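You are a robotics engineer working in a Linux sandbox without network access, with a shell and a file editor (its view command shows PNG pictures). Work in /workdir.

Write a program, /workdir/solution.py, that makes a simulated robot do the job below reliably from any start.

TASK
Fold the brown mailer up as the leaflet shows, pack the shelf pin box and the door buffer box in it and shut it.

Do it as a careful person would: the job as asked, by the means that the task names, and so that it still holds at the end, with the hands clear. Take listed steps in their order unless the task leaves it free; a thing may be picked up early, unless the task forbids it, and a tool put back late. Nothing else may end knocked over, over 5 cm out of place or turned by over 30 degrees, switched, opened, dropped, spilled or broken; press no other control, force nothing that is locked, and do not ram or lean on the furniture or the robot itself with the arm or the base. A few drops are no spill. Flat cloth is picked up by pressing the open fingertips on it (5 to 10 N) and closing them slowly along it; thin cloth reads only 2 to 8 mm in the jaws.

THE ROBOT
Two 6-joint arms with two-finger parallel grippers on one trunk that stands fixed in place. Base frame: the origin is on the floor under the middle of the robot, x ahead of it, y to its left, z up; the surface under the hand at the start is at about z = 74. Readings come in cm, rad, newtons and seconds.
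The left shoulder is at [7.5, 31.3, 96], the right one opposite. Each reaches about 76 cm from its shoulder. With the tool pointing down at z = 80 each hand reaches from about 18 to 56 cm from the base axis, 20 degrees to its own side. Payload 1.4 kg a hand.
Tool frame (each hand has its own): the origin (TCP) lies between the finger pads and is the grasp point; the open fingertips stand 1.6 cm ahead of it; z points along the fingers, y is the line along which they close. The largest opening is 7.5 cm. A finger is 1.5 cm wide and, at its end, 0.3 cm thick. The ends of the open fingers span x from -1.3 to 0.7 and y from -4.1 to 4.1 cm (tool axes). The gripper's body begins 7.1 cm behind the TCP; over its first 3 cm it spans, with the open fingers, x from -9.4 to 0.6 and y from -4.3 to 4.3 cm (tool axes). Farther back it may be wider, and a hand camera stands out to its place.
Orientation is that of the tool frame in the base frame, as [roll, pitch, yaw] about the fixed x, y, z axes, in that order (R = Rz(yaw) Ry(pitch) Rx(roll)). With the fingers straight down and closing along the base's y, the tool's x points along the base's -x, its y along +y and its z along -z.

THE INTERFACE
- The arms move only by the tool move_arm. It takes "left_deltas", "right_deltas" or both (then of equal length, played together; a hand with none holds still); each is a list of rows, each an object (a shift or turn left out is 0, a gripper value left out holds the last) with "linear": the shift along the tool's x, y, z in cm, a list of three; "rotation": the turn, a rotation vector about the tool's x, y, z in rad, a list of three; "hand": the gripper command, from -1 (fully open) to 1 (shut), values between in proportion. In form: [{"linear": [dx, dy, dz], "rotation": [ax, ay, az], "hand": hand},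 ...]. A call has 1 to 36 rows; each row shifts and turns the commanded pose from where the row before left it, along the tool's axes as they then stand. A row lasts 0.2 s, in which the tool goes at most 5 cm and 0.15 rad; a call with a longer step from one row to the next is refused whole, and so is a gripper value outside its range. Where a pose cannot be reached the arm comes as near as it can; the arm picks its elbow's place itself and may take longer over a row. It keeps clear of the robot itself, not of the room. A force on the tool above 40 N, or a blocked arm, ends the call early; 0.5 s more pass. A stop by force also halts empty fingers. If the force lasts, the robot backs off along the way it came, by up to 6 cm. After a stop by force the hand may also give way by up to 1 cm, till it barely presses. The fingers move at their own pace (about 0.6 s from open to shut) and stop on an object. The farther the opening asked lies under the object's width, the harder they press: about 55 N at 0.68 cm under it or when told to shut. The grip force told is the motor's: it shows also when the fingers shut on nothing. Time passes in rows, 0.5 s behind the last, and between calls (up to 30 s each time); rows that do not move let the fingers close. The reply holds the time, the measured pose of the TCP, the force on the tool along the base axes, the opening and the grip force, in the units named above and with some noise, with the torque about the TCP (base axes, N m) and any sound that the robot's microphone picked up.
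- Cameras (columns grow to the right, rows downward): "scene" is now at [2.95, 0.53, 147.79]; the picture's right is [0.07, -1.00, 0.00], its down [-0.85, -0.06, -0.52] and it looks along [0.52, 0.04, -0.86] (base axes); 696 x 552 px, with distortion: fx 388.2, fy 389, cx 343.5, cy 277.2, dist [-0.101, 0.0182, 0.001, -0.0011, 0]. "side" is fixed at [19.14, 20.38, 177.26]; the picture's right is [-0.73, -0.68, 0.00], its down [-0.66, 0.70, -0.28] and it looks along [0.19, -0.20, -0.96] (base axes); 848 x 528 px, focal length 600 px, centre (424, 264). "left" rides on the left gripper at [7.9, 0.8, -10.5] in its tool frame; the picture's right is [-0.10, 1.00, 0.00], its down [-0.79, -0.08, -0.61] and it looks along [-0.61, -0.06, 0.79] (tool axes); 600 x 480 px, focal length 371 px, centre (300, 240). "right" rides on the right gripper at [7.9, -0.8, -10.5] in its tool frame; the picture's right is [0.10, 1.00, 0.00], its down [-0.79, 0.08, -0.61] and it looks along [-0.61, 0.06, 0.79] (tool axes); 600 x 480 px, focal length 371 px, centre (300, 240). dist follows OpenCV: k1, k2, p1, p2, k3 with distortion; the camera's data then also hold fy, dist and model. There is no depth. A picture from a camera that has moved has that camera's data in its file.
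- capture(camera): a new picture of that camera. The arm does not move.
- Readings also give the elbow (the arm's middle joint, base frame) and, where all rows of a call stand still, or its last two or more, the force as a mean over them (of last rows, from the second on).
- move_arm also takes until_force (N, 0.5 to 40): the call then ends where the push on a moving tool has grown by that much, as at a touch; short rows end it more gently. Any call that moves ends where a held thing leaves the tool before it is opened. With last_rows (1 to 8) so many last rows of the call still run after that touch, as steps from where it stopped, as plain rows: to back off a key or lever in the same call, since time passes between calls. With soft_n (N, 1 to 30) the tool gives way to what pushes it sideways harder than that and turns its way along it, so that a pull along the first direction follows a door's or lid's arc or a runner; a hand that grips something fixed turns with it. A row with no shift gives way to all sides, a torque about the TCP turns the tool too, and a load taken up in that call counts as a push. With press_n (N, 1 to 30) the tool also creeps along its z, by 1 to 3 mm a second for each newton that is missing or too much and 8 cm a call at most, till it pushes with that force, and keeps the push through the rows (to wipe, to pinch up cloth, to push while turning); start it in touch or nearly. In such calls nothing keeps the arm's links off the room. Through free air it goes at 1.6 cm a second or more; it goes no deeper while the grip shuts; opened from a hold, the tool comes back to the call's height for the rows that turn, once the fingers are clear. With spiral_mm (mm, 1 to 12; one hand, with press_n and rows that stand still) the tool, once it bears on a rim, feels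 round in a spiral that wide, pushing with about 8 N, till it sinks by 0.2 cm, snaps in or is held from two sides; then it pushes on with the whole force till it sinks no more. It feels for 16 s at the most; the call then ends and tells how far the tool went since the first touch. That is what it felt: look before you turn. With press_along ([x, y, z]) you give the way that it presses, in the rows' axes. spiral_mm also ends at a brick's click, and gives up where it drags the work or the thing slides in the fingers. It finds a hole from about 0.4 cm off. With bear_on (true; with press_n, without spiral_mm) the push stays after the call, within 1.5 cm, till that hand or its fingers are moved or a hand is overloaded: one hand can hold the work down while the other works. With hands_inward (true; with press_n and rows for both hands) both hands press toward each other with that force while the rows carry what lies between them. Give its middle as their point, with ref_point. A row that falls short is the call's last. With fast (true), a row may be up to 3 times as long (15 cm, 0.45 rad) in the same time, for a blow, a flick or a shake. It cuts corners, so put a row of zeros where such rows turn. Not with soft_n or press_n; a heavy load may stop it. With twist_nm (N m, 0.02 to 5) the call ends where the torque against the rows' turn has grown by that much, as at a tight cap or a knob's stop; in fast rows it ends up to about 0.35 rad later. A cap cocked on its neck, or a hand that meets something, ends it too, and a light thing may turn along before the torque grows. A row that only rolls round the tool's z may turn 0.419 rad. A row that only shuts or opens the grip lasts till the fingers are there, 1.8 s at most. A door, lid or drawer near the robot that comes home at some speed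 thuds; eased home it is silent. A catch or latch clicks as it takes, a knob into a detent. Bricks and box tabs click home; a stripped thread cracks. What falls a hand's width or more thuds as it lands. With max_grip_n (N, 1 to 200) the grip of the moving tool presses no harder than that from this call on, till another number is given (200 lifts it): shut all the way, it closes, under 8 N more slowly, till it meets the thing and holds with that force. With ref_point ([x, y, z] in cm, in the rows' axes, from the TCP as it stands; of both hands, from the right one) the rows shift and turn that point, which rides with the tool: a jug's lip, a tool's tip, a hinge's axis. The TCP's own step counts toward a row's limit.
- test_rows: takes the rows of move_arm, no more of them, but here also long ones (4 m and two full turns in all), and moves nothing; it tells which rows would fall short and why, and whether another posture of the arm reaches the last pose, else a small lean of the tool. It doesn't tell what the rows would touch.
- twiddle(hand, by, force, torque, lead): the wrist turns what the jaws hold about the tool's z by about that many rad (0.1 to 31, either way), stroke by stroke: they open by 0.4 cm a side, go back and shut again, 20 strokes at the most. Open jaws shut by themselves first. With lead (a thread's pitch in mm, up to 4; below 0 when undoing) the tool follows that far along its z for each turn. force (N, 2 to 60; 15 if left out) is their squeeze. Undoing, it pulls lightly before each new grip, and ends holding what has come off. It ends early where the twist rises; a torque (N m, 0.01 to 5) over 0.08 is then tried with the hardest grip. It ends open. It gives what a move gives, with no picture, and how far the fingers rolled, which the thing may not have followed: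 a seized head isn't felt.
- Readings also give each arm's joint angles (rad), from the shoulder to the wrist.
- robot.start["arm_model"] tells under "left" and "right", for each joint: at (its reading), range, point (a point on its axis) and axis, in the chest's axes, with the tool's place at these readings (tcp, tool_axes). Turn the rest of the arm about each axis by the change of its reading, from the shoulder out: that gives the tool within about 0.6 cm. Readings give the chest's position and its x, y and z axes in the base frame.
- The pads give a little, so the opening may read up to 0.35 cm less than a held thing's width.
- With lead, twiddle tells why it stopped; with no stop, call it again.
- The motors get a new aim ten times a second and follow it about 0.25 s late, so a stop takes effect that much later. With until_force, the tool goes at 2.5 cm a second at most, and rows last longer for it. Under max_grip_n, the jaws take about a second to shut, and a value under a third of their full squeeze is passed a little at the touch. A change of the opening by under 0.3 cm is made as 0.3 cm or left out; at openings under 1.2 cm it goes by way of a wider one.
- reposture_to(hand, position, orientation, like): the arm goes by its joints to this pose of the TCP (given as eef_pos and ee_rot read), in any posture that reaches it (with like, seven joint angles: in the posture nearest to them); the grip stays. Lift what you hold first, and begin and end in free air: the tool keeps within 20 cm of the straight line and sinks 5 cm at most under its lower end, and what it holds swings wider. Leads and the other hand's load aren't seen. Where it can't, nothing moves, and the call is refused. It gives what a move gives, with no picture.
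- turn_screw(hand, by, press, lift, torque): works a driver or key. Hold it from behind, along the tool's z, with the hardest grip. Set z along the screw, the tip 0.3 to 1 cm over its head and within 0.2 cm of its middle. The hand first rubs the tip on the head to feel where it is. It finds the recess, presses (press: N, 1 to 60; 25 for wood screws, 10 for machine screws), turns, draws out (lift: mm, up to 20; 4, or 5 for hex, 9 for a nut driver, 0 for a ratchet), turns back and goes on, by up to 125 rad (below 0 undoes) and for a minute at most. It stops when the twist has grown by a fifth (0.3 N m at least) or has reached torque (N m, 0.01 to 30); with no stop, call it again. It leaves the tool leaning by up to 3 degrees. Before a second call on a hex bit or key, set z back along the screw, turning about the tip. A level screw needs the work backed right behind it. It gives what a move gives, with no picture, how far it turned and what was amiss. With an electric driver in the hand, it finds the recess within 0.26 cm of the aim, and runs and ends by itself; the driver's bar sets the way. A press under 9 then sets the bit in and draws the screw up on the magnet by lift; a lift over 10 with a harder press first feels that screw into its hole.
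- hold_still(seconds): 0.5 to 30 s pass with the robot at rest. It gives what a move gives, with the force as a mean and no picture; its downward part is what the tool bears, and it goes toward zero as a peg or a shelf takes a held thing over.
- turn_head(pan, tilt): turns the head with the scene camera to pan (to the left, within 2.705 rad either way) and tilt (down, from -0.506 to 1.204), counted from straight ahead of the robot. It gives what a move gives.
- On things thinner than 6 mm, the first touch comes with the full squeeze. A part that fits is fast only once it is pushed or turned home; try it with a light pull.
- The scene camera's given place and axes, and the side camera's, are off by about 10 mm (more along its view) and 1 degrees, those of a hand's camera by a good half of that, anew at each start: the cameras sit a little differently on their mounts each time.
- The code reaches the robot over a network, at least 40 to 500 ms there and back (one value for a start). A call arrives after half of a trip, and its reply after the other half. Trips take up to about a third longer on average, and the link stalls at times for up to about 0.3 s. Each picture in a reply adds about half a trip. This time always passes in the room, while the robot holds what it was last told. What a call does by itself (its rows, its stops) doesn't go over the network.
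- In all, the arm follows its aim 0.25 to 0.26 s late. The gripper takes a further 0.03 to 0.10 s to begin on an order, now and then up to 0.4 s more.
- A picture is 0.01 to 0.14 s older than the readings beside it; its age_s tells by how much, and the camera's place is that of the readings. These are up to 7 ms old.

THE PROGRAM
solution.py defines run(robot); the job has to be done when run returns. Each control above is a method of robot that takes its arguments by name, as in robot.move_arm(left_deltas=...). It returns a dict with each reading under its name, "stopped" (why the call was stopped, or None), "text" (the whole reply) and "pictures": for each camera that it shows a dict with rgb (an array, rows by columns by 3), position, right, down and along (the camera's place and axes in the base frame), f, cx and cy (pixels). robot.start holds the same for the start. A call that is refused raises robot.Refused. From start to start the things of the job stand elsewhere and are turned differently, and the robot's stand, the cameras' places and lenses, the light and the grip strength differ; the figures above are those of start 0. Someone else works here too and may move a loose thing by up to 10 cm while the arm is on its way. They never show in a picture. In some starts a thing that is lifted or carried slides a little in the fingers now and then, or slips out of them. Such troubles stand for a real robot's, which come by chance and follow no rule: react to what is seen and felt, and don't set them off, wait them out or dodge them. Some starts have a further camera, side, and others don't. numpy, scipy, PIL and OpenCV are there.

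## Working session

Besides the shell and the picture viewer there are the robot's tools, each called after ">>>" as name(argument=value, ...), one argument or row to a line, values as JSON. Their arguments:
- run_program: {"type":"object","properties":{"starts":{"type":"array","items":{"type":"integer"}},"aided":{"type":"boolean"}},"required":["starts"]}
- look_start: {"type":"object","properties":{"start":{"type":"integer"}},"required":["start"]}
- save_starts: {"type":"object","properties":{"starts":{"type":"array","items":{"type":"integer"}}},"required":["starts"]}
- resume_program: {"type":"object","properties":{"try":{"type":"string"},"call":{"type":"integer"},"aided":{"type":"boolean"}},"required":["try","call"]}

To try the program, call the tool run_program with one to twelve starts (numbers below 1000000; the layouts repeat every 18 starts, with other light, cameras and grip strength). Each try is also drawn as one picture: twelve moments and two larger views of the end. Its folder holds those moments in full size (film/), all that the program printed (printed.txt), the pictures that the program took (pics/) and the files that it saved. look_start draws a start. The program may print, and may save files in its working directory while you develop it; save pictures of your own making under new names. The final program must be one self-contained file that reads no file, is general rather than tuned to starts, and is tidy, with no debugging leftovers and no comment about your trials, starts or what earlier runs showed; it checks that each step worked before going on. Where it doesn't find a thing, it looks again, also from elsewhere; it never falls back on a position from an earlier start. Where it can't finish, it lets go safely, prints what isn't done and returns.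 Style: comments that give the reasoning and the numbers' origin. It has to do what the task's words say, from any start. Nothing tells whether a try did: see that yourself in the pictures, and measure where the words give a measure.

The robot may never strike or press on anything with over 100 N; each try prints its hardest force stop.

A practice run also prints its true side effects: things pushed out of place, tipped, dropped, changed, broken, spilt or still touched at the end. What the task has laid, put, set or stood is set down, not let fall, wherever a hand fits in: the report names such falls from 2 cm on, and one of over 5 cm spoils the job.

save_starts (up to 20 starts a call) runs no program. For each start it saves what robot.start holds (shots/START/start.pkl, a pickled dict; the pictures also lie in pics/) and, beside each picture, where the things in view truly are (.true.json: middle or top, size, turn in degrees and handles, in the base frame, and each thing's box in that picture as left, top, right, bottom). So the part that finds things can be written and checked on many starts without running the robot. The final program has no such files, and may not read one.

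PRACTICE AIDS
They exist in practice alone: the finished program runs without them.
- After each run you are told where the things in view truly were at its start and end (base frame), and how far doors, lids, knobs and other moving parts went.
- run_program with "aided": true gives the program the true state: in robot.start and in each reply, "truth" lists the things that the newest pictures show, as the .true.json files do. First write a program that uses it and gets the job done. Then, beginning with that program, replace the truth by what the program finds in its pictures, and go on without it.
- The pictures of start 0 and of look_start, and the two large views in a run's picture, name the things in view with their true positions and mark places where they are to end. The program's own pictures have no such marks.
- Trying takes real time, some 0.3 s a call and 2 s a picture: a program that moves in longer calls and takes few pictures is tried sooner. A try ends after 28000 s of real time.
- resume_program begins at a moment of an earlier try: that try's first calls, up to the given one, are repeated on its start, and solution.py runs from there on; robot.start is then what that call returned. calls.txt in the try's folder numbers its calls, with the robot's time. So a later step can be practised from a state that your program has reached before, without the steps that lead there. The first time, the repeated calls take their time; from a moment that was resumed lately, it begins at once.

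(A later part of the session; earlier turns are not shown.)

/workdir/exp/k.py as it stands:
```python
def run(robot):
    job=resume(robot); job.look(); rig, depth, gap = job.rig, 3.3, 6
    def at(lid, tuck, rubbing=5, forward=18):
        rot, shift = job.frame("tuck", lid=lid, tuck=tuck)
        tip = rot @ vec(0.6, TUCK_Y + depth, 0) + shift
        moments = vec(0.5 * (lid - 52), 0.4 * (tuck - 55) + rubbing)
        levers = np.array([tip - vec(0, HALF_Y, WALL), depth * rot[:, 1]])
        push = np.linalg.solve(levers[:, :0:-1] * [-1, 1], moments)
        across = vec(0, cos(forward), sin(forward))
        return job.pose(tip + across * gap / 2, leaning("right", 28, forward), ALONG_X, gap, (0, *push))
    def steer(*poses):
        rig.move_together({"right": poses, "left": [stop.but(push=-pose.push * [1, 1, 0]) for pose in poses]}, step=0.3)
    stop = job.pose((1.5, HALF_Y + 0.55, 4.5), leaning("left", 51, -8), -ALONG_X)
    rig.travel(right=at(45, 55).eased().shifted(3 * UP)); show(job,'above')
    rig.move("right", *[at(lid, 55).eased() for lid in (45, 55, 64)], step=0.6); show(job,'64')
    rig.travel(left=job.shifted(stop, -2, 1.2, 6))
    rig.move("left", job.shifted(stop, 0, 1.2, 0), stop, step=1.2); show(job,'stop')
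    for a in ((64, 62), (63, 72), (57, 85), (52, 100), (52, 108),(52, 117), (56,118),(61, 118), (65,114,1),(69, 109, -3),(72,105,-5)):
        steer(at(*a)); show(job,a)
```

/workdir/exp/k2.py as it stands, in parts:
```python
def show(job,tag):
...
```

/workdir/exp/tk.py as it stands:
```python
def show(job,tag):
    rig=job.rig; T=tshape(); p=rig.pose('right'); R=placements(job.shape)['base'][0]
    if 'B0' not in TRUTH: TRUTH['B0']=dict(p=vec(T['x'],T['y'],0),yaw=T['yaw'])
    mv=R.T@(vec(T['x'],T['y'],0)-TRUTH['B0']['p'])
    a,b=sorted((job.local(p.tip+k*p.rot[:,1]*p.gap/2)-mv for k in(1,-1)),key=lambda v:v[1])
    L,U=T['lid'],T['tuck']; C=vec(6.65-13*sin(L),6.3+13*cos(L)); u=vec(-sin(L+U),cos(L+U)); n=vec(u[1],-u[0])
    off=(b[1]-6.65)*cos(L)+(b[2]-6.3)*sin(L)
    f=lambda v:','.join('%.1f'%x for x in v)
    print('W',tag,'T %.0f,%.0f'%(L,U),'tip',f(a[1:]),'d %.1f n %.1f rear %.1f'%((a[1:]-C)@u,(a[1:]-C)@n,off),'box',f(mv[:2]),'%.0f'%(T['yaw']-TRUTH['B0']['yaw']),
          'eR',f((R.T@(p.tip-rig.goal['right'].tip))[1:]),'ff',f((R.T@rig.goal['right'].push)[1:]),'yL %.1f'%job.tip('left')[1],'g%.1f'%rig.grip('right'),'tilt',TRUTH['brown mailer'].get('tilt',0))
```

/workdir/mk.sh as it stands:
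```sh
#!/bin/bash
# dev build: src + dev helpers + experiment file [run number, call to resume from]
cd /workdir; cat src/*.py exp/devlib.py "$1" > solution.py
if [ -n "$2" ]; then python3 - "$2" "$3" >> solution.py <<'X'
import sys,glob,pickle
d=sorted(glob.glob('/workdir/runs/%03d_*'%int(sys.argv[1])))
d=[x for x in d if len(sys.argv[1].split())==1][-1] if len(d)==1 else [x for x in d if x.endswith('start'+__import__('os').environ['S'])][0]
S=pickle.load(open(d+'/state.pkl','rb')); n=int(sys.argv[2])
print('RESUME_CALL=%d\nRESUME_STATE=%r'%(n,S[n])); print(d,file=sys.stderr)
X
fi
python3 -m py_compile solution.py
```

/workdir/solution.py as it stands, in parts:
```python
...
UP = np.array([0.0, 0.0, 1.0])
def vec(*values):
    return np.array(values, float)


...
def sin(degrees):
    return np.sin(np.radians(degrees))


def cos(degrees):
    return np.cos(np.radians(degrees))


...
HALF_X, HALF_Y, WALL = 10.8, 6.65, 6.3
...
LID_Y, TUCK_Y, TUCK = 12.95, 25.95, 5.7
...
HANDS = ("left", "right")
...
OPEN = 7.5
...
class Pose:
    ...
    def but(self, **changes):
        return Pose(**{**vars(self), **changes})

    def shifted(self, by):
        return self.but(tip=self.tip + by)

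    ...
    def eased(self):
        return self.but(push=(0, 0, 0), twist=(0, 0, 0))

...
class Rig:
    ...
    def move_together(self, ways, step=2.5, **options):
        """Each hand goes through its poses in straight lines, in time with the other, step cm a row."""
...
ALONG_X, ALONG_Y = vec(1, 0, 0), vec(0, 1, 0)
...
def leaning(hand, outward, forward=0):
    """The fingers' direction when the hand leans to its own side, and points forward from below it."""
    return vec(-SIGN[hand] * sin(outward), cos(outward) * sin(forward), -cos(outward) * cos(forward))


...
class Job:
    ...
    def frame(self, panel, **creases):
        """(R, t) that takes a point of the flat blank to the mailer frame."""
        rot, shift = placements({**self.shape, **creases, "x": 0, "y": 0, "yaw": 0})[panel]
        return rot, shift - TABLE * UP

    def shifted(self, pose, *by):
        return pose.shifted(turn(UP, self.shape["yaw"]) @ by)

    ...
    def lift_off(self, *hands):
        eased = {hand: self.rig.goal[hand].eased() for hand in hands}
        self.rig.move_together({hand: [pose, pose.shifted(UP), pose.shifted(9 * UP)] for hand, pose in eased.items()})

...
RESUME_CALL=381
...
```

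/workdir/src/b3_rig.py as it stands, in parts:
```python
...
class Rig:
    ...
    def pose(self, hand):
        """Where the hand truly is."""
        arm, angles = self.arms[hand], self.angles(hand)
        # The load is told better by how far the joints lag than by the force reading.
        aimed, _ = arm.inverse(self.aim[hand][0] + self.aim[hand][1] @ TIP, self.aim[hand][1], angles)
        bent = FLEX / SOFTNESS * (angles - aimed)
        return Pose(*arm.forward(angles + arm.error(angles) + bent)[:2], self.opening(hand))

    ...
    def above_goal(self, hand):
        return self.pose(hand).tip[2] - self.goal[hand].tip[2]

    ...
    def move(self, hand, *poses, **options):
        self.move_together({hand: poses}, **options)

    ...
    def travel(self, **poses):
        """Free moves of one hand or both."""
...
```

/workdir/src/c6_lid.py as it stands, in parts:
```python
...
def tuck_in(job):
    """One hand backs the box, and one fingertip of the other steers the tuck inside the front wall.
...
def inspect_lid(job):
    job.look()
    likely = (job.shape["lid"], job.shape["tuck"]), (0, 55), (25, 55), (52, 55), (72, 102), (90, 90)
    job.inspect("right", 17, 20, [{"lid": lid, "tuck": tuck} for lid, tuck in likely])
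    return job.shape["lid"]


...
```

```bash
cd /workdir && python3 - <<'X'
s=open('exp/k.py').read()
s=s.replace("def at(lid, tuck, rubbing=5, forward=18)","def at(lid, tuck, forward=18, rubbing=5)")
a=s.index("    for a in ((64, 62)")
s=s[:a]+'''    for a in ((64, 62), (63, 72,16), (57, 85,10), (53, 100,1), (53, 108,-3),(53, 116,-6), (57,116,-2),(61, 116,2), (65,113,6,1),(69, 109,10, -3),(72,105,13,-5),(72,105,6,-5)):
        steer(at(*a)); show(job,a)
    free = job.shifted(rig.goal["right"].eased().but(gap=OPEN), 0, 0, 0.5)
    rig.move_together({"right": [free] * 3, "left": [job.shifted(stop, 0, 0.7, 0)] * 3}, step=0.5); show(job,'free')
    job.lift_off(*HANDS); show(job,'off')
'''
open('exp/k.py','w').write(s)
X
cat exp/tk.py exp/k.py > exp/k2.py; ./mk.sh exp/k2.py 108 381 && grep -c "^RESUME_CALL=381" solution.py; grep -h "tuck_in<shut_lid l -\?[01]\.[0-9],7" runs/094*/log.txt runs/106*/log.txt | grep -oE " e\S+" | cut -d, -f2 | tr '\n' ' '
```

```text
1
0.5 0.1 0.3 0.3 0.3 0.5 0.1 0.3 0.7 0.5 0.4 0.4 0.4 0.7 0.1 0.3 0.3 /workdir/runs/108_start200646
```

>>> resume_program(
  try="108_start200646",
  call=381,
  aided=true,
)

```text
start 200646: the program ran to its end; ended at 1018 s after 19 calls; force stops 0; side effects: none; picture: runs/111_start200646/film.png
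truly, at the start (base frame, cm): brown mailer middle [31.7, 6.2, 74.1], turned -125.0 degrees; shelf pin box middle [38.4, 38.9, 74.9], turned 140.0 degrees; brown mailer inside top [32.0, 6.0, 74.3], turned -125.0 degrees; door buffer box middle [43.2, -28.3, 74.9], turned 30.0 degrees; brown mailer left outer wall middle [39.7, 17.7, 74.1], turned to 0.0 degrees (shut 90.0, open 0.0); brown mailer left front ear middle [31.5, 22.8, 74.1], turned to -0.0 degrees (shut 90.0, open 0.0); brown mailer left wall top middle [41.7, 20.5, 74.1], turned to 0.0 degrees (shut 90.0, open 0.0); brown mailer left inner wall middle [43.6, 23.3, 74.1], turned to 0.0 degrees (shut 90.0, open 0.0); brown mailer front wall middle [23.7, 11.8, 74.1], turned to 0.0 degrees (shut 90.0, open 0.0); brown mailer left back ear middle [47.3, 11.7, 74.1], turned to 0.0 degrees (shut 90.0, open 0.0); brown mailer right outer wall middle [23.7, -5.3, 74.1], turned to 0.0 degrees (shut 90.0, open 0.0); brown mailer right wall top middle [21.7, -8.2, 74.1], turned to 0.0 degrees (shut 90.0, open 0.0); brown mailer right back ear middle [31.9, -10.4, 74.1], turned to 0.0 degrees (shut 90.0, open 0.0); brown mailer right inner wall middle [19.7, -11.0, 74.1], turned to 0.0 degrees (shut 90.0, open 0.0); brown mailer back wall middle [39.7, 0.6, 74.1], turned to -0.0 degrees (shut 90.0, open 0.0); brown mailer right front ear middle [16.0, 0.6, 74.1], turned to -0.0 degrees (shut 90.0, open 0.0)
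truly, at the end (base frame, cm): shelf pin box middle [43.2, 2.1, 75.2], turned 175.0 degrees; brown mailer lid middle [43.1, -2.0, 81.9], turned to 76.5 degrees (shut 90.0, open 0.0); brown mailer back wall middle [49.4, -2.4, 77.3], turned to 90.2 degrees (shut 90.0, open 0.0); brown mailer tuck flap middle [36.6, -1.5, 80.6], turned to 99.5 degrees (shut 90.0, open 0.0); brown mailer right wall top middle [42.0, -12.4, 80.5], turned to 90.1 degrees (shut 90.0, open 0.0); brown mailer left wall top middle [43.6, 8.5, 80.4], turned to 92.3 degrees (shut 90.0, open 0.0); brown mailer left lid wing middle [43.1, 7.7, 79.7], turned to 90.3 degrees (shut 90.0, open 0.0); brown mailer front wall middle [36.1, -1.5, 77.3], turned to 89.8 degrees (shut 90.0, open 0.0); brown mailer left inner wall middle [43.5, 8.2, 77.3], turned to 87.1 degrees (shut 90.0, open 0.0); brown mailer right outer wall middle [42.0, -12.8, 77.3], turned to 89.6 degrees (shut 90.0, open 0.0); brown mailer left outer wall middle [43.6, 8.9, 77.3], turned to 89.6 degrees (shut 90.0, open 0.0); leaflet middle [74.6, -0.8, 87.3], turned -96.0 degrees
truly, parts that move: brown mailer left outer wall turns from 90 (shut) to 0 (open) degrees: 0 at the start, 0 to 89.6 on the way, 89.6 at the end; brown mailer left front ear turns from 90 (shut) to 0 (open) degrees: -0 at the start, -0 to -0 on the way, -0 at the end; brown mailer left wall top turns from 90 (shut) to 0 (open) degrees: 0 at the start, 0 to 92.3 on the way, 92.3 at the end; brown mailer left inner wall turns from 90 (shut) to 0 (open) degrees: 0 at the start, 0 to 87.1 on the way, 87.1 at the end; brown mailer front wall turns from 90 (shut) to 0 (open) degrees: 0 at the start, 0 to 89.9 on the way, 89.8 at the end; brown mailer left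 back ear turns from 90 (shut) to 0 (open) degrees: 0 at the start, 0 to 0 on the way, 0 at the end; brown mailer right outer wall turns from 90 (shut) to 0 (open) degrees: 0 at the start, 0 to 89.6 on the way, 89.6 at the end; brown mailer right wall top turns from 90 (shut) to 0 (open) degrees: 0 at the start, 0 to 90.1 on the way, 90.1 at the end
```

```bash
cd /workdir && grep -hE "^W |TEXT" $(ls -d runs/* | tail -1)/log.txt
```

```text
W above T 52,55 tip -5.8,18.4 d 0.8 n 4.6 rear 6.9 box 0.0,0.0 0 eR 0.1,0.2 ff 0.0,0.0 yL -23.8 g0.1 tilt 0
W 64 T 64,55 tip -8.0,10.9 d 3.2 n 0.4 rear 1.7 box 0.1,0.0 0 eR -0.0,0.2 ff 0.0,0.0 yL -23.8 g0.0 tilt 0
W stop T 64,56 tip -8.0,10.9 d 3.2 n 0.4 rear 1.8 box 0.1,-0.1 1 eR -0.1,0.2 ff 0.0,0.0 yL 7.7 g0.0 tilt 0
W (64, 62) T 65,63 tip -7.5,10.4 d 2.8 n 0.3 rear 1.8 box 0.0,-0.3 1 eR 0.0,0.1 ff 2.5,-1.1 yL 7.3 g0.4 tilt 0
W (63, 72, 16) T 64,75 tip -7.1,10.1 d 2.8 n 0.3 rear 1.4 box 0.1,-0.3 2 eR 0.0,-0.0 ff 3.7,-1.4 yL 7.3 g1.2 tilt 0
W (57, 85, 10) T 59,87 tip -6.2,11.1 d 2.6 n 0.3 rear 1.4 box 0.1,-0.3 2 eR -0.0,0.1 ff 5.0,-2.0 yL 7.3 g1.7 tilt 0
W (53, 100, 1) T 55,104 tip -5.2,11.4 d 2.6 n 0.3 rear 0.9 box 0.1,-0.3 2 eR -0.1,-0.0 ff 6.4,-2.8 yL 7.2 g2.4 tilt 0
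W (53, 108, -3) T 55,112 tip -4.9,11.3 d 2.5 n 0.3 rear 0.6 box 0.1,-0.3 3 eR -0.3,0.0 ff 7.3,-3.1 yL 7.2 g3.6 tilt 0
W (53, 116, -6) T 55,115 tip -4.8,11.3 d 2.5 n 0.4 rear 0.4 box 0.1,-0.3 3 eR -0.6,0.2 ff 8.4,-3.6 yL 7.3 g4.1 tilt 0
W (57, 116, -2) T 60,114 tip -5.3,10.4 d 2.5 n 0.4 rear 0.2 box 0.1,-0.3 3 eR -0.7,0.0 ff 8.6,-3.2 yL 7.3 g4.4 tilt 0
W (61, 116, 2) T 64,114 tip -5.5,9.5 d 2.5 n 0.4 rear 0.1 box 0.2,-0.3 3 eR -0.7,-0.1 ff 8.8,-2.8 yL 7.3 g4.9 tilt 0
W (65, 113, 6, 1) T 68,114 tip -5.7,8.6 d 2.5 n 0.3 rear 0.3 box 0.2,-0.3 3 eR -0.5,-0.1 ff 7.3,-2.0 yL 7.4 g4.8 tilt 0
W (69, 109, 10, -3) T 72,114 tip -5.7,7.7 d 2.5 n 0.3 rear 0.3 box 0.2,-0.3 3 eR -0.2,-0.1 ff 5.6,-1.4 yL 7.3 g3.6 tilt 0
W (72, 105, 13, -5) T 75,112 tip -5.8,7.1 d 2.5 n 0.2 rear 0.4 box 0.1,-0.3 3 eR -0.0,-0.1 ff 4.5,-1.1 yL 7.3 g2.5 tilt 0
W (72, 105, 6, -5) T 79,110 tip -5.6,7.6 d 1.4 n -0.3 rear 0.7 box 0.1,-0.3 3 eR 0.2,0.4 ff 4.5,-1.1 yL 7.8 g6.1 tilt 3
W free T 76,100 tip -6.4,7.5 d 1.8 n 0.3 rear 0.7 box 0.1,-0.1 3 eR 0.3,-0.1 ff 0.0,0.0 yL 7.9 g0.0 tilt 0
W off T 76,100 tip -6.4,16.6 d -7.2 n 1.0 rear 9.5 box 0.1,-0.1 3 eR 0.2,0.0 ff 0.0,0.0 yL 7.8 g0.0 tilt 0
```

```bash
cd /workdir && cat src/c6_lid.py && cat exp/k.py && cat mk.sh && wc -l src/*.py
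```

```text
# ---------------------------------------------------------------- the lid

def stands_out(job, view, wing, angle):
    """Whether card fills most of the strip that a wing at this angle would add to the outline.

    The grey table has no warmth, and in a shadow at most a third of the card's."""
    folded, out = (silhouette(view, {**job.shape, wing: a}) for a in (92, angle))
    return np.mean(view.warmth[out & ~folded]) > 0.55 * np.median(view.warmth[folded])


def crease_wing(job, hand):
    """Twists a wing up, then squeezes it nearly flat on the lid, from where it springs back to a right angle."""
    rig, s, wing = job.rig, SIGN[hand], f"{hand} wing"

    def fingers(lid):
        slant = np.interp(lid, [-45, -10, 20], [12, 27, 38])
        return -s * cos(slant), -sin(slant), 0

    def at(lid, angle, gap=0):
        return job.pose((s * 13.3, 21.3, CARD / 2), fingers(lid), -ALONG_Y, gap, panel=wing, lid=lid, **{wing: angle})

    def astride(x, front, rear):
        return job.pose((s * (WING_X + x), 21.0, (front + rear) / 2), fingers(0), -ALONG_Y, front - rear,
                        panel="lid", lid=0)

    half_done = [{wing: 12}] + [{"lid": 0, wing: angle} for angle in (12, 35, 58, 75, 92)]
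    put_mailer(job, box_x(job), 1.8, half_done if job.retrying else [{}], lid=8)
    lid, angle = job.shape["lid"], job.shape.get(wing, 0)
    if angle > 85:
        return
    hold_by_front(job, OTHER[hand])
    job.pinch(hand, at(lid, angle, 5.5).but(rot=at(lid, max(angle, 30)).rot), 25, 5)
    # A lid that still leans back has to be bent past upright, to stand upright afterward.
    farthest = 24 if lid < -15 else 10
    rig.move(hand, *[at(*a) for a in (((lid + farthest) / 2, 30), (farthest, 35), (10, 60), (0, 90), (-8, 118),
                                      (0, 88), (0, 62))], step=1)
    job.let_go(hand, 3.5)
    job.shape.update({"lid": 0, wing: 58})
    # The front finger is aimed halfway out along the wing, so it still meets it if the lid stands 1.5 cm off.
    rig.move(hand, astride(8, 2.4, -3.6))
    rig.move(hand, astride(4, 2.4, -3.6), astride(-0.7, 3.2, -3.0), step=0.7)
    rig.move(hand, astride(-1.5, 3.0, -0.2), astride(-3, 2.2, -0.2), step=0.5)
    rig.move(hand, *[astride(-3, 0.9, -0.1)] * 10)
    rig.move(hand, astride(-3, 2.4, -0.6), astride(0, 3, -1), astride(7, 3, -1))
    job.shape[wing] = 92
    job.let_go(OTHER[hand])
    if stands_out(job, job.look(lid=8), wing, 70):
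        raise Trouble(f"the {wing} stands too far out to go into the box")


def crease_tuck(job):
    """Bends the tuck only as far as it must go to get in, as its spring is what keeps the lid shut."""
    rig = job.rig

    def at(lid, tuck, gap=0):
        return job.pose((6, 29.3, CARD / 2), (-sin(25), -cos(25), 0), ALONG_X, gap, panel="tuck", lid=lid, tuck=tuck)

    put_mailer(job, box_x(job), 2.2, [{"tuck": tuck} for tuck in ((0, 30, 55) if job.retrying else (0,))], lid=8)
    hold_by_front(job, "left")
    lid, tuck = job.shape["lid"], job.shape["tuck"]
    job.pinch("right", at(lid, tuck, 6).but(rot=at(max(lid, 15 - tuck), tuck).rot), 30, 5)
    rig.move("right", *[at(*a) for a in ((12, tuck), (5, max(tuck, 30)), (-25, 75), (-50, 115), (-20, 85), (8, 56))],
             step=1)
    job.still_holds("right")
    job.let_go("left")
    # The lid is left upright, ready to be pressed down.
    rig.move("right", at(25, 45), at(5, 56), step=1)
    job.let_go("right", 3.5, 5)
    job.shape.update(lid=2, tuck=55)


def lower_lid(job):
    """Bears down on the corner between lid and tuck. Pushed from behind, the light box would slide."""
    rig, half = job.rig, 1.7

    def at(lid):
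        rot, shift = job.frame("lid", lid=lid)
        corner = rot @ vec(0, TUCK_Y, 0) + shift
        # One finger rests on the tuck at first, the other on the lid later on.
        forward = np.interp(lid, [0, 50], [18, 0])
        slope = min(64 + lid - 90 - forward, 90 - lid + forward)
        return job.pose(corner - half * np.tan(np.radians(slope)) * UP, leaning("right", 20, forward),
                        ALONG_X, 2 * half)

    first = max(job.shape["lid"], 5)
    rig.travel(right=at(first).shifted(4 * UP))
    rig.move("right", at(first), step=0.6)
    rig.move("right", *[at(lid) for lid in (10, 20, 30, 40, 50, 60, 70, 78, 85) if lid > first], step=0.5)
    rig.wait(20)
    rig.move("right", *[at(lid) for lid in (78, 70, 60, 50)], at(50).shifted(4 * UP), step=0.7)
    job.shape["lid"] = 52


def tuck_in(job):
    """One hand backs the box, and one fingertip of the other steers the tuck inside the front wall.

    The tip has to push toward the lid's hinge, and holds by friction only once the lid is down to 65
    degrees. From there it lets the lid rise again while it bends the tuck, whose edge would else meet the wall."""
    rig, depth, gap = job.rig, 3.3, 6

    def at(lid, tuck, rubbing=5, forward=18):
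        rot, shift = job.frame("tuck", lid=lid, tuck=tuck)
        tip = rot @ vec(0.6, TUCK_Y + depth, 0) + shift
        # A crease that has been bent before is elastic, with 0.4 to 0.5 N cm a degree, and rubs with 5 N cm.
        moments = vec(0.5 * (lid - 52), 0.4 * (tuck - 55) + rubbing)
        levers = np.array([tip - vec(0, HALF_Y, WALL), depth * rot[:, 1]])
        push = np.linalg.solve(levers[:, :0:-1] * [-1, 1], moments)
        across = vec(0, cos(forward), sin(forward))
        return job.pose(tip + across * gap / 2, leaning("right", 28, forward), ALONG_X, gap, (0, *push))

    def steer(*poses):
        rig.move_together({"right": poses, "left": [stop.but(push=-pose.push * [1, 1, 0]) for pose in poses]}, step=0.3)

    # The leaning fingers touch the box 1.5 cm short of their tip, in line with the push.
    stop = job.pose((1.5, HALF_Y + 0.55, 4.5), leaning("left", 51, -8), -ALONG_X)
    rig.travel(right=at(45, 55).eased().shifted(3 * UP))
    rig.move("right", *[at(lid, 55).eased() for lid in (45, 55, 64)], step=0.6)
    rig.travel(left=job.shifted(stop, -2, 1.2, 6))
    rig.move("left", job.shifted(stop, 0, 1.2, 0), stop, step=1.2)
    with suppress(Stopped):
        steer(*[at(*a) for a in ((64, 62), (63, 72), (57, 85), (52, 100), (52, 117), (61, 118), (69, 109, -3))])
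        # The tip ends just over the wall, so its height is put right by the readings. It may have slid down
        # the tuck, so the hand then rolls about it, and the other finger presses the lid till the tuck is well in.
        high = rig.above_goal("right")
        steer(*[at(72, 105, -5, forward).shifted(-high * UP) for forward in (18, 5)])
    free = job.shifted(rig.goal["right"].eased().but(gap=OPEN), 0, 0, 0.5)
    rig.move_together({"right": [free] * 3, "left": [job.shifted(stop, 0, 0.7, 0)] * 3}, step=0.5)
    job.lift_off(*HANDS)
    job.shape.update(lid=80, tuck=97)


def inspect_lid(job):
    job.look()
    likely = (job.shape["lid"], job.shape["tuck"]), (0, 55), (25, 55), (52, 55), (72, 102), (90, 90)
    job.inspect("right", 17, 20, [{"lid": lid, "tuck": tuck} for lid, tuck in likely])
    return job.shape["lid"]


def shut_lid(job):
    """A lid whose tuck is outside springs back to about 52 degrees; with the tuck inside it stays where it was put."""
    if job.shape["lid"] < 40:
        put_mailer(job, box_x(job), 2.2, lid=8)
        lower_lid(job)
    if inspect_lid(job) < 40:
        raise Trouble("the lid stands up again")
    if job.shape["lid"] < 62:
        tuck_in(job)
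        if inspect_lid(job) < 62:
            raise Trouble("the tuck didn't get inside the front wall")
    tip = job.pose((0, -4.5, WALL + 2 * CARD), leaning("right", 20), ALONG_X)
    job.rig.travel(right=tip.shifted(8 * UP))
    job.rig.move("right", tip, tip.but(push=-11 * UP), step=0.4)
    proud = job.rig.above_goal("right")
    job.lift_off("right")
    if proud > 0.6:
        raise Trouble("something under the lid keeps it up")
    job.shape.update(lid=90, tuck=90)
    job.rig.wait(5)
    # For its last few degrees the lid is hidden behind the rim; the fingertip has felt those.
    if inspect_lid(job) < 80:
        raise Trouble("the lid doesn't stay down")
    view = job.look()
    if any(stands_out(job, view, f"{hand} wing", 0) for hand in HANDS):
        raise Trouble("a wing has stayed outside the box")
def run(robot):
    job=resume(robot); job.look(); rig, depth, gap = job.rig, 3.3, 6
    def at(lid, tuck, forward=18, rubbing=5):
        rot, shift = job.frame("tuck", lid=lid, tuck=tuck)
        tip = rot @ vec(0.6, TUCK_Y + depth, 0) + shift
        moments = vec(0.5 * (lid - 52), 0.4 * (tuck - 55) + rubbing)
        levers = np.array([tip - vec(0, HALF_Y, WALL), depth * rot[:, 1]])
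        push = np.linalg.solve(levers[:, :0:-1] * [-1, 1], moments)
        across = vec(0, cos(forward), sin(forward))
        return job.pose(tip + across * gap / 2, leaning("right", 28, forward), ALONG_X, gap, (0, *push))
    def steer(*poses):
        rig.move_together({"right": poses, "left": [stop.but(push=-pose.push * [1, 1, 0]) for pose in poses]}, step=0.3)
    stop = job.pose((1.5, HALF_Y + 0.55, 4.5), leaning("left", 51, -8), -ALONG_X)
    rig.travel(right=at(45, 55).eased().shifted(3 * UP)); show(job,'above')
    rig.move("right", *[at(lid, 55).eased() for lid in (45, 55, 64)], step=0.6); show(job,'64')
    rig.travel(left=job.shifted(stop, -2, 1.2, 6))
    rig.move("left", job.shifted(stop, 0, 1.2, 0), stop, step=1.2); show(job,'stop')
    for a in ((64, 62), (63, 72,16), (57, 85,10), (53, 100,1), (53, 108,-3),(53, 116,-6), (57,116,-2),(61, 116,2), (65,113,6,1),(69, 109,10, -3),(72,105,13,-5),(72,105,6,-5)):
        steer(at(*a)); show(job,a)
    free = job.shifted(rig.goal["right"].eased().but(gap=OPEN), 0, 0, 0.5)
    rig.move_together({"right": [free] * 3, "left": [job.shifted(stop, 0, 0.7, 0)] * 3}, step=0.5); show(job,'free')
    job.lift_off(*HANDS); show(job,'off')
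#!/bin/bash
# dev build: src + dev helpers + experiment file [run number, call to resume from]
cd /workdir; cat src/*.py exp/devlib.py "$1" > solution.py
if [ -n "$2" ]; then python3 - "$2" "$3" >> solution.py <<'X'
import sys,glob,pickle
d=sorted(glob.glob('/workdir/runs/%03d_*'%int(sys.argv[1])))
d=[x for x in d if len(sys.argv[1].split())==1][-1] if len(d)==1 else [x for x in d if x.endswith('start'+__import__('os').environ['S'])][0]
S=pickle.load(open(d+'/state.pkl','rb')); n=int(sys.argv[2])
print('RESUME_CALL=%d\nRESUME_STATE=%r'%(n,S[n])); print(d,file=sys.stderr)
X
fi
python3 -m py_compile solution.py
  124 src/a_geom.py
  158 src/b1_vision.py
   67 src/b2_arm.py
  227 src/b3_rig.py
  149 src/b4_find.py
   62 src/b5_things.py
  167 src/c1_job.py
  184 src/c2_place.py
  217 src/c3_walls.py
  222 src/c4_sides.py
   93 src/c5_pack.py
  166 src/c6_lid.py
   40 src/d_run.py
 1876 total
```

```bash
cd /workdir && python3 - <<'E'
import re
p='src/c6_lid.py'
s=open(p).read()
a=s.index('def tuck_in(job):'); b=s.index('def inspect_lid(job):')
new='''def tuck_in(job):
    """One hand backs the box, and one fingertip of the other steers the tuck inside the front wall.

    The tip has to push toward the lid's hinge, and holds by friction only once the lid is down to 65
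    degrees. From there it lets the lid rise again while it bends the tuck, whose edge would else meet the wall.
    The hand rolls along with the lid, so that its other finger rests on the lid and keeps it from rising too far."""
    rig, depth, gap = job.rig, 3.3, 6

    def at(lid, tuck, forward=18, rubbing=5):
        rot, shift = job.frame("tuck", lid=lid, tuck=tuck)
        tip = rot @ vec(0.6, TUCK_Y + depth, 0) + shift
        # A crease that has been bent before is elastic, with 0.4 to 0.5 N cm a degree, and rubs with 5 N cm.
        moments = vec(0.5 * (lid - 52), 0.4 * (tuck - 55) + rubbing)
        levers = np.array([tip - vec(0, HALF_Y, WALL), depth * rot[:, 1]])
        push = np.linalg.solve(levers[:, :0:-1] * [-1, 1], moments)
        across = vec(0, cos(forward), sin(forward))
        return job.pose(tip + across * gap / 2, leaning("right", 28, forward), ALONG_X, gap, (0, *push))

    def steer(*poses):
        rig.move_together({"right": poses, "left": [stop.but(push=-pose.push * [1, 1, 0]) for pose in poses]}, step=0.3)

    # The leaning fingers touch the box 1.5 cm short of their tip, in line with the push.
    stop = job.pose((1.5, HALF_Y + 0.55, 4.5), leaning("left", 51, -8), -ALONG_X)
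    rig.travel(right=at(45, 55).eased().shifted(3 * UP))
    rig.move("right", *[at(lid, 55).eased() for lid in (45, 55, 64)], step=0.6)
    rig.travel(left=job.shifted(stop, -2, 1.2, 6))
    rig.move("left", job.shifted(stop, 0, 1.2, 0), stop, step=1.2)
    with suppress(Stopped):
        steer(*[at(*a) for a in ((64, 62), (63, 72, 16), (57, 85, 10), (53, 100, 1), (53, 116, -6), (61, 116, 2),
                                 (69, 109, 10, -3))])
        # The tip ends just over the wall, so its height is put right by the readings.
        steer(at(72, 105, 13, -5).shifted(-rig.above_goal("right") * UP))
    free = job.shifted(rig.goal["right"].eased().but(gap=OPEN), 0, 0, 0.5)
    rig.move_together({"right": [free] * 3, "left": [job.shifted(stop, 0, 0.7, 0)] * 3}, step=0.5)
    job.lift_off(*HANDS)
    job.shape.update(lid=75, tuck=100)


'''
s=s[:a]+new+s[b:]
s=s.replace('(0, 55), (25, 55), (52, 55), (72, 102), (90, 90)','(0, 55), (25, 55), (52, 55), (45, 78), (72, 102), (90, 90)')
open(p,'w').write(s)
E
diff old/src107/c6_lid.py src/c6_lid.py; grep -n "def above_goal" -A8 src/b3_rig.py; cat exp/devlib.py; cat t_tuck.py; cat end.sh; echo 'def run(robot): steps(resume(robot),15,99)' > exp/k.py; ./mk.sh exp/k.py 108 381; grep -c ^RESUME_CALL solution.py
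```

```text
100,101c100,102
<     degrees. From there it lets the lid rise again while it bends the tuck, whose edge would else meet the wall."""
<     rig, depth, forward, gap = job.rig, 3.3, 18, 6
---
>     degrees. From there it lets the lid rise again while it bends the tuck, whose edge would else meet the wall.
>     The hand rolls along with the lid, so that its other finger rests on the lid and keeps it from rising too far."""
>     rig, depth, gap = job.rig, 3.3, 6
103c104
<     def at(lid, tuck, rubbing=5):
---
>     def at(lid, tuck, forward=18, rubbing=5):
116c117,118
<     stop = job.pose((0, HALF_Y + 0.55, 4.5), leaning("left", 51, -8), -ALONG_X)
---
>     # The leaning fingers touch the box 1.5 cm short of their tip, in line with the push.
>     stop = job.pose((1.5, HALF_Y + 0.55, 4.5), leaning("left", 51, -8), -ALONG_X)
121,126c123,129
<     steer(*[at(*a) for a in ((64, 62), (63, 72), (57, 85), (52, 100), (52, 117), (61, 118), (69, 109, -3))])
<     # The last bit ends just over the wall, so the tip's height is put right by the readings.
<     high = rig.above_goal("right")
<     steer(at(72, 105, -5).shifted(-high * UP))
<     free = job.shifted(at(72, 101).eased(), 0, -1.2, 0.5 - high)
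<     rig.move_together({"right": [free], "left": [job.shifted(stop, 0, 0.7, 0)]}, step=0.5)
---
>     with suppress(Stopped):
>         steer(*[at(*a) for a in ((64, 62), (63, 72, 16), (57, 85, 10), (53, 100, 1), (53, 116, -6), (61, 116, 2),
>                                  (69, 109, 10, -3))])
>         # The tip ends just over the wall, so its height is put right by the readings.
>         steer(at(72, 105, 13, -5).shifted(-rig.above_goal("right") * UP))
>     free = job.shifted(rig.goal["right"].eased().but(gap=OPEN), 0, 0, 0.5)
>     rig.move_together({"right": [free] * 3, "left": [job.shifted(stop, 0, 0.7, 0)] * 3}, step=0.5)
128c131
<     job.shape.update(lid=73, tuck=102)
---
>     job.shape.update(lid=75, tuck=100)
133c136
<     likely = (job.shape["lid"], job.shape["tuck"]), (0, 55), (25, 55), (52, 55), (72, 102), (90, 90)
---
>     likely = (job.shape["lid"], job.shape["tuck"]), (0, 55), (25, 55), (52, 55), (45, 78), (72, 102), (90, 90)
74:    def above_goal(self, hand):
75-        return self.pose(hand).tip[2] - self.goal[hand].tip[2]
76-
77-    def restart(self, hand, gap):
78-        """After a stop the robot counts its rows from where the hand stands."""
79-        rot = Rotation.from_euler("xyz", self.reading[hand + "_ee_rot"]).as_matrix()
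80-        self.aim[hand] = vec(*self.reading[hand + "_eef_pos"]), rot
81-        self.goal[hand] = Pose(*self.aim[hand], gap)
82-        self.retell(hand)

# ---- development only
import pickle, builtins, sys
np.set_printoptions(precision=2, suppress=True, linewidth=170)
LOG=open('log.txt','w',buffering=1)
def print(*a,**k):
    builtins.print(*a,**k,file=LOG)
    if str(a[0]).startswith(('Trouble','Not done','The mailer')): builtins.print(*a)
TRUTH={}; TRIES=3
SHORT={'front wall':'front','back wall':'back','tuck flap':'tuck','outer wall':'outer','wall top':'rim','inner wall':'inner','lid wing':'wing'}
class Spy:
    def __init__(s,r): s.r=r; s.start=r.start; s.n=0; s.Refused=r.Refused; s.note(r.start)
    def note(s,rep):
        for t in rep.get('truth',[]) or []:
            n=t['name'].replace('brown mailer ','')
            for a,b in SHORT.items(): n=n.replace(a,b)
            TRUTH[n]=t
        extra=[l for l in rep['text'].split('\n') if not l.startswith(('clock','left_','right_','chest','head pan','left joints','right joints','truth','stops so far'))]
        if extra and 'left_eef_pos' in rep and s.n: print('   TEXT',s.n,' '.join(extra)[:170])
        return rep
    def __getattr__(s,k):
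        def f(**kw):
            s.n+=1; return s.note(getattr(s.r,k)(**kw))
        return f
def tshape():
    m=TRUTH['brown mailer']
    return dict(x=m['centre'][0],y=m['centre'][1],yaw=m['yaw'],**{k:v['now'] for k,v in TRUTH.items() if 'now' in v})
def fmt(s):
    g=lambda k:'%.0f'%s.get(k,0); o='%.1f %.1f %.0f'%(s['x'],s['y'],s['yaw'])
    for k in ('front','back','lid','tuck'):
        if abs(s.get(k,0))>1.5: o+=' '+k[0]+g(k)
    for tag,ks in (('E',[f'{h} {w} ear' for h in HANDS for w in('front','back')]),('L',['left outer','left rim','left inner']),('R',['right outer','right rim','right inner']),('W',['left wing','right wing'])):
        if max(abs(s.get(k,0)) for k in ks)>1.5: o+=' '+tag+','.join(map(g,ks))
    return o
def tr():
    if 'brown mailer' not in TRUTH: return ''
    m=TRUTH['brown mailer']
    return 'T '+fmt(tshape())+(' tilt%s'%m['tilt'] if m.get('tilt',0)>1 else '')
def tit(): return ' '.join('%s%s%.0f%s'%(n[0],TRUTH[n]['centre'],TRUTH[n]['yaw'],' tilt%s'%TRUTH[n]['tilt'] if TRUTH[n].get('tilt',0)>3 else '') for n in ITEMS if n in TRUTH)
JOB=[None]; STATES={}; LOOKS=[]
def keep(rig):
    job=JOB[0]
    STATES[rig.robot.n]=pickle.dumps(dict(zero={h:rig.arms[h].zero for h in HANDS},mounts=rig.mounts,aim=rig.aim,guess=rig.guess,
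        goal={h:vars(g) for h,g in rig.goal.items()},job={k:v for k,v in vars(job).items() if k!='rig'},truth=TRUTH))
def save():
    pickle.dump(STATES,open('state.pkl','wb')); pickle.dump(LOOKS,open('looks.pkl','wb'))
def caller():
    f=sys._getframe(2); ch=[]
    while f and f.f_code.co_name not in('work','run'):
        if f.f_code.co_name not in('move','move_together','travel','<lambda>'): ch.append(f.f_code.co_name)
        f=f.f_back
    return '<'.join(ch[:2])
def hand_line(job,h):
    rig=job.rig
    if 'yaw' not in job.shape: return h[0]
    R=placements(job.shape)['base'][0]; f=lambda v,d=1:','.join('%.*f'%(d,x) for x in v)
    return '%s %s e%s F%s g%.2f'%(h[0],f(job.tip(h)),f(R.T@(rig.pose(h).tip-rig.goal[h].tip)),f(R.T@vec(*rig.reading[h+'_wrist_force']),0),rig.opening(h))+'/%.1f'%rig.grip(h)
def st(job,h,tag=''): keep(job.rig); print('#%d'%job.rig.robot.n,tag,hand_line(job,h),tr())
_play,_wait,_look,_jlook=Rig.play,Rig.wait,Rig.look,Job.look
def _kept(rig,tracks,**k):
    who=caller()
    try: _play(rig,tracks,**k)
    finally:
        keep(rig); it=any(w in who for w in ('item','pack','hover','carry','ease_in','set_down'))
        print('#%d'%rig.robot.n,who,' '.join(hand_line(JOB[0],h) for h in tracks),'|',tit() if it else tr())
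def _waited(rig,s): _wait(rig,s); keep(rig); print('#%d'%rig.robot.n,'wait',s,'|',tr())
def _looked(rig,camera):
    v=_look(rig,camera); LOOKS.append(dict(n=rig.robot.n,camera=camera,who=caller(),png=cv2.imencode('.jpg',v.rgb.astype(np.uint8),[1,97])[1],hidden=np.packbits(v.hidden>0),
        view={k:x for k,x in vars(v).items() if k not in('rgb','warmth','hidden')},shape=dict(JOB[0].shape),truth=dict(TRUTH))); return v
def _jlooked(job,*a,**k):
    v=_jlook(job,*a,**k); print('  LOOK',fmt(job.shape),'|',tr()); return v
Rig.play,Rig.wait,Rig.look,Job.look=_kept,_waited,_looked,_jlooked
_insp=Job.inspect
def _inspected(job,h,x,z,g): _insp(job,h,x,z,g); print('  INSPECT',' '.join('%s %.1f(%.1f)'%(c,job.shape[c],tshape().get(c,0)) for c in g[0]))
Job.inspect=_inspected
_fi=find_item
def find_item(*a):
    r=_fi(*a); print('  ITEM',a[1][:5],r and (np.round(r.top,1).tolist(),round(r.yaw),r.whole),'|',tit()); return r
def marked(what,step):
    def f(job):
        job.rig.wait(.5); print('STEP',what,'#%d'%job.rig.robot.n,'t%.0f'%job.rig.reading['clock'],tr(),tit())
        try: step(job)
        finally: save()
    return what,f
def begin(robot):
    JOB[0]=Job(Rig(Spy(robot))); return JOB[0]
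def resume(robot):
    """job as it stood at call RESUME_CALL of an earlier try"""
    if 'RESUME_STATE' not in globals(): return begin(robot)
    d=pickle.loads(RESUME_STATE); TRUTH.update(d['truth'])
    rig=Rig(Spy(robot)); rig.robot.n=RESUME_CALL
    for h in HANDS: rig.arms[h].zero=d['zero'][h]
    rig.mounts=d['mounts']; rig.aim=d['aim']; rig.guess=d['guess']; rig.goal={h:Pose(**g) for h,g in d['goal'].items()}
    job=JOB[0]=Job(rig); vars(job).update(d['job'])
    return job
def steps(job,a=0,b=99,tries=TRIES):
    left=work(job,[marked(*s) for s in STEPS[a:b]],tries)
    job.rig.wait(.5); print('END',left,'#%d'%job.rig.robot.n,'t%.0f'%job.rig.reading['clock'],tr(),tit()); save()
import glob,re,sys
for f in sorted(sum((glob.glob('runs/%s_*/log.txt'%a) for a in sys.argv[1:]),[])):
    L=[l for l in open(f) if re.search(r'^#\d+ (tuck_in|steer)<',l)]
    if not L: continue
    def g(l):
        m=re.search(r'\| T (\S+) (\S+) (\S+) .*? l(\d+) t(\d+)',l); e=re.search(r' r \S+ e(\S+) F\S+ g\S+/(\S+)',l)
        return m,e
    out=f[5:8]+f[14:-8].rjust(7); y0=None
    for i,l in enumerate(L):
        m,e=g(l)
        if not m or not e: continue
        if y0 is None: y0=int(m[3]); continue
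        out+=' |%s,%s'%(m[4],m[5])+(' e%s g%s'%(e[1],e[2]) if 'steer' in l else '')
    P=[re.search(r' e\S+,(\S+) ',l)[1] for l in open(f) if re.search(r'^#\d+ shut_lid<f',l)]
    print(out,'yaw%+d'%(int(m[3])-y0),'z',P[-1:] and P[-1])
#!/bin/bash
r=$(printf %03d $1)
grep -H "^END" runs/${r}_*/log.txt | sed 's/runs.[0-9]*_start//; s/.log.txt//' | cut -c1-125; grep -H "Trouble" runs/${r}_*/log.txt | cut -c1-200; grep -h "TEXT" runs/${r}_*/log.txt | sed 's/TEXT [0-9]*//; s/[0-9.]\+/N/g' | sort | uniq -c | sort -rn | head -20 | cut -c1-200
for f in runs/${r}_*/log.txt; do echo -n "${f:14:3} "; grep "crease_wing<f" $f | grep -oE "g(0\.[6-9]|1\.[0-4])[0-9]/[0-9.]+" | tr '\n' ' '; grep "tuck_in<shut_lid" $f | sed -n '5p' | grep -oE "l[0-9]+ t[0-9]+" | tr '\n' ' '; grep "INSPECT lid" $f | awk '{printf $3" "}'; echo; done
1/workdir/runs/108_start200646
```

>>> resume_program(
  try="108_start200646",
  call=381,
  aided=true,
)

```text
start 200646: the program ran to its end; ended at 1050 s after 31 calls; force stops 0; side effects: none; picture: runs/112_start200646/film.png
truly, at the start (base frame, cm): brown mailer middle [31.7, 6.2, 74.1], turned -125.0 degrees; shelf pin box middle [38.4, 38.9, 74.9], turned 140.0 degrees; brown mailer inside top [32.0, 6.0, 74.3], turned -125.0 degrees; door buffer box middle [43.2, -28.3, 74.9], turned 30.0 degrees; brown mailer left outer wall middle [39.7, 17.7, 74.1], turned to 0.0 degrees (shut 90.0, open 0.0); brown mailer left front ear middle [31.5, 22.8, 74.1], turned to -0.0 degrees (shut 90.0, open 0.0); brown mailer left wall top middle [41.7, 20.5, 74.1], turned to 0.0 degrees (shut 90.0, open 0.0); brown mailer left inner wall middle [43.6, 23.3, 74.1], turned to 0.0 degrees (shut 90.0, open 0.0); brown mailer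 front wall middle [23.7, 11.8, 74.1], turned to 0.0 degrees (shut 90.0, open 0.0); brown mailer left back ear middle [47.3, 11.7, 74.1], turned to 0.0 degrees (shut 90.0, open 0.0); brown mailer right outer wall middle [23.7, -5.3, 74.1], turned to 0.0 degrees (shut 90.0, open 0.0); brown mailer right wall top middle [21.7, -8.2, 74.1], turned to 0.0 degrees (shut 90.0, open 0.0); brown mailer right back ear middle [31.9, -10.4, 74.1], turned to 0.0 degrees (shut 90.0, open 0.0); brown mailer right inner wall middle [19.7, -11.0, 74.1], turned to 0.0 degrees (shut 90.0, open 0.0); brown mailer back wall middle [39.7, 0.6, 74.1], turned to -0.0 degrees (shut 90.0, open 0.0); brown mailer right front ear middle [16.0, 0.6, 74.1], turned to -0.0 degrees (shut 90.0, open 0.0)
truly, at the end (base frame, cm): shelf pin box middle [43.1, 2.0, 75.2], turned 175.0 degrees
truly, parts that move: brown mailer left outer wall turns from 90 (shut) to 0 (open) degrees: 0 at the start, 0 to 89.6 on the way, 89.6 at the end; brown mailer left front ear turns from 90 (shut) to 0 (open) degrees: -0 at the start, -0 to -0 on the way, -0 at the end; brown mailer left wall top turns from 90 (shut) to 0 (open) degrees: 0 at the start, 0 to 92.3 on the way, 92.3 at the end; brown mailer left inner wall turns from 90 (shut) to 0 (open) degrees: 0 at the start, 0 to 87.1 on the way, 87.1 at the end; brown mailer front wall turns from 90 (shut) to 0 (open) degrees: 0 at the start, 0 to 89.9 on the way, 89.3 at the end; brown mailer left back ear turns from 90 (shut) to 0 (open) degrees: 0 at the start, 0 to 0 on the way, 0 at the end; brown mailer right outer wall turns from 90 (shut) to 0 (open) degrees: 0 at the start, 0 to 89.6 on the way, 89.6 at the end; brown mailer right wall top turns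 from 90 (shut) to 0 (open) degrees: 0 at the start, 0 to 90.1 on the way, 90.1 at the end
```

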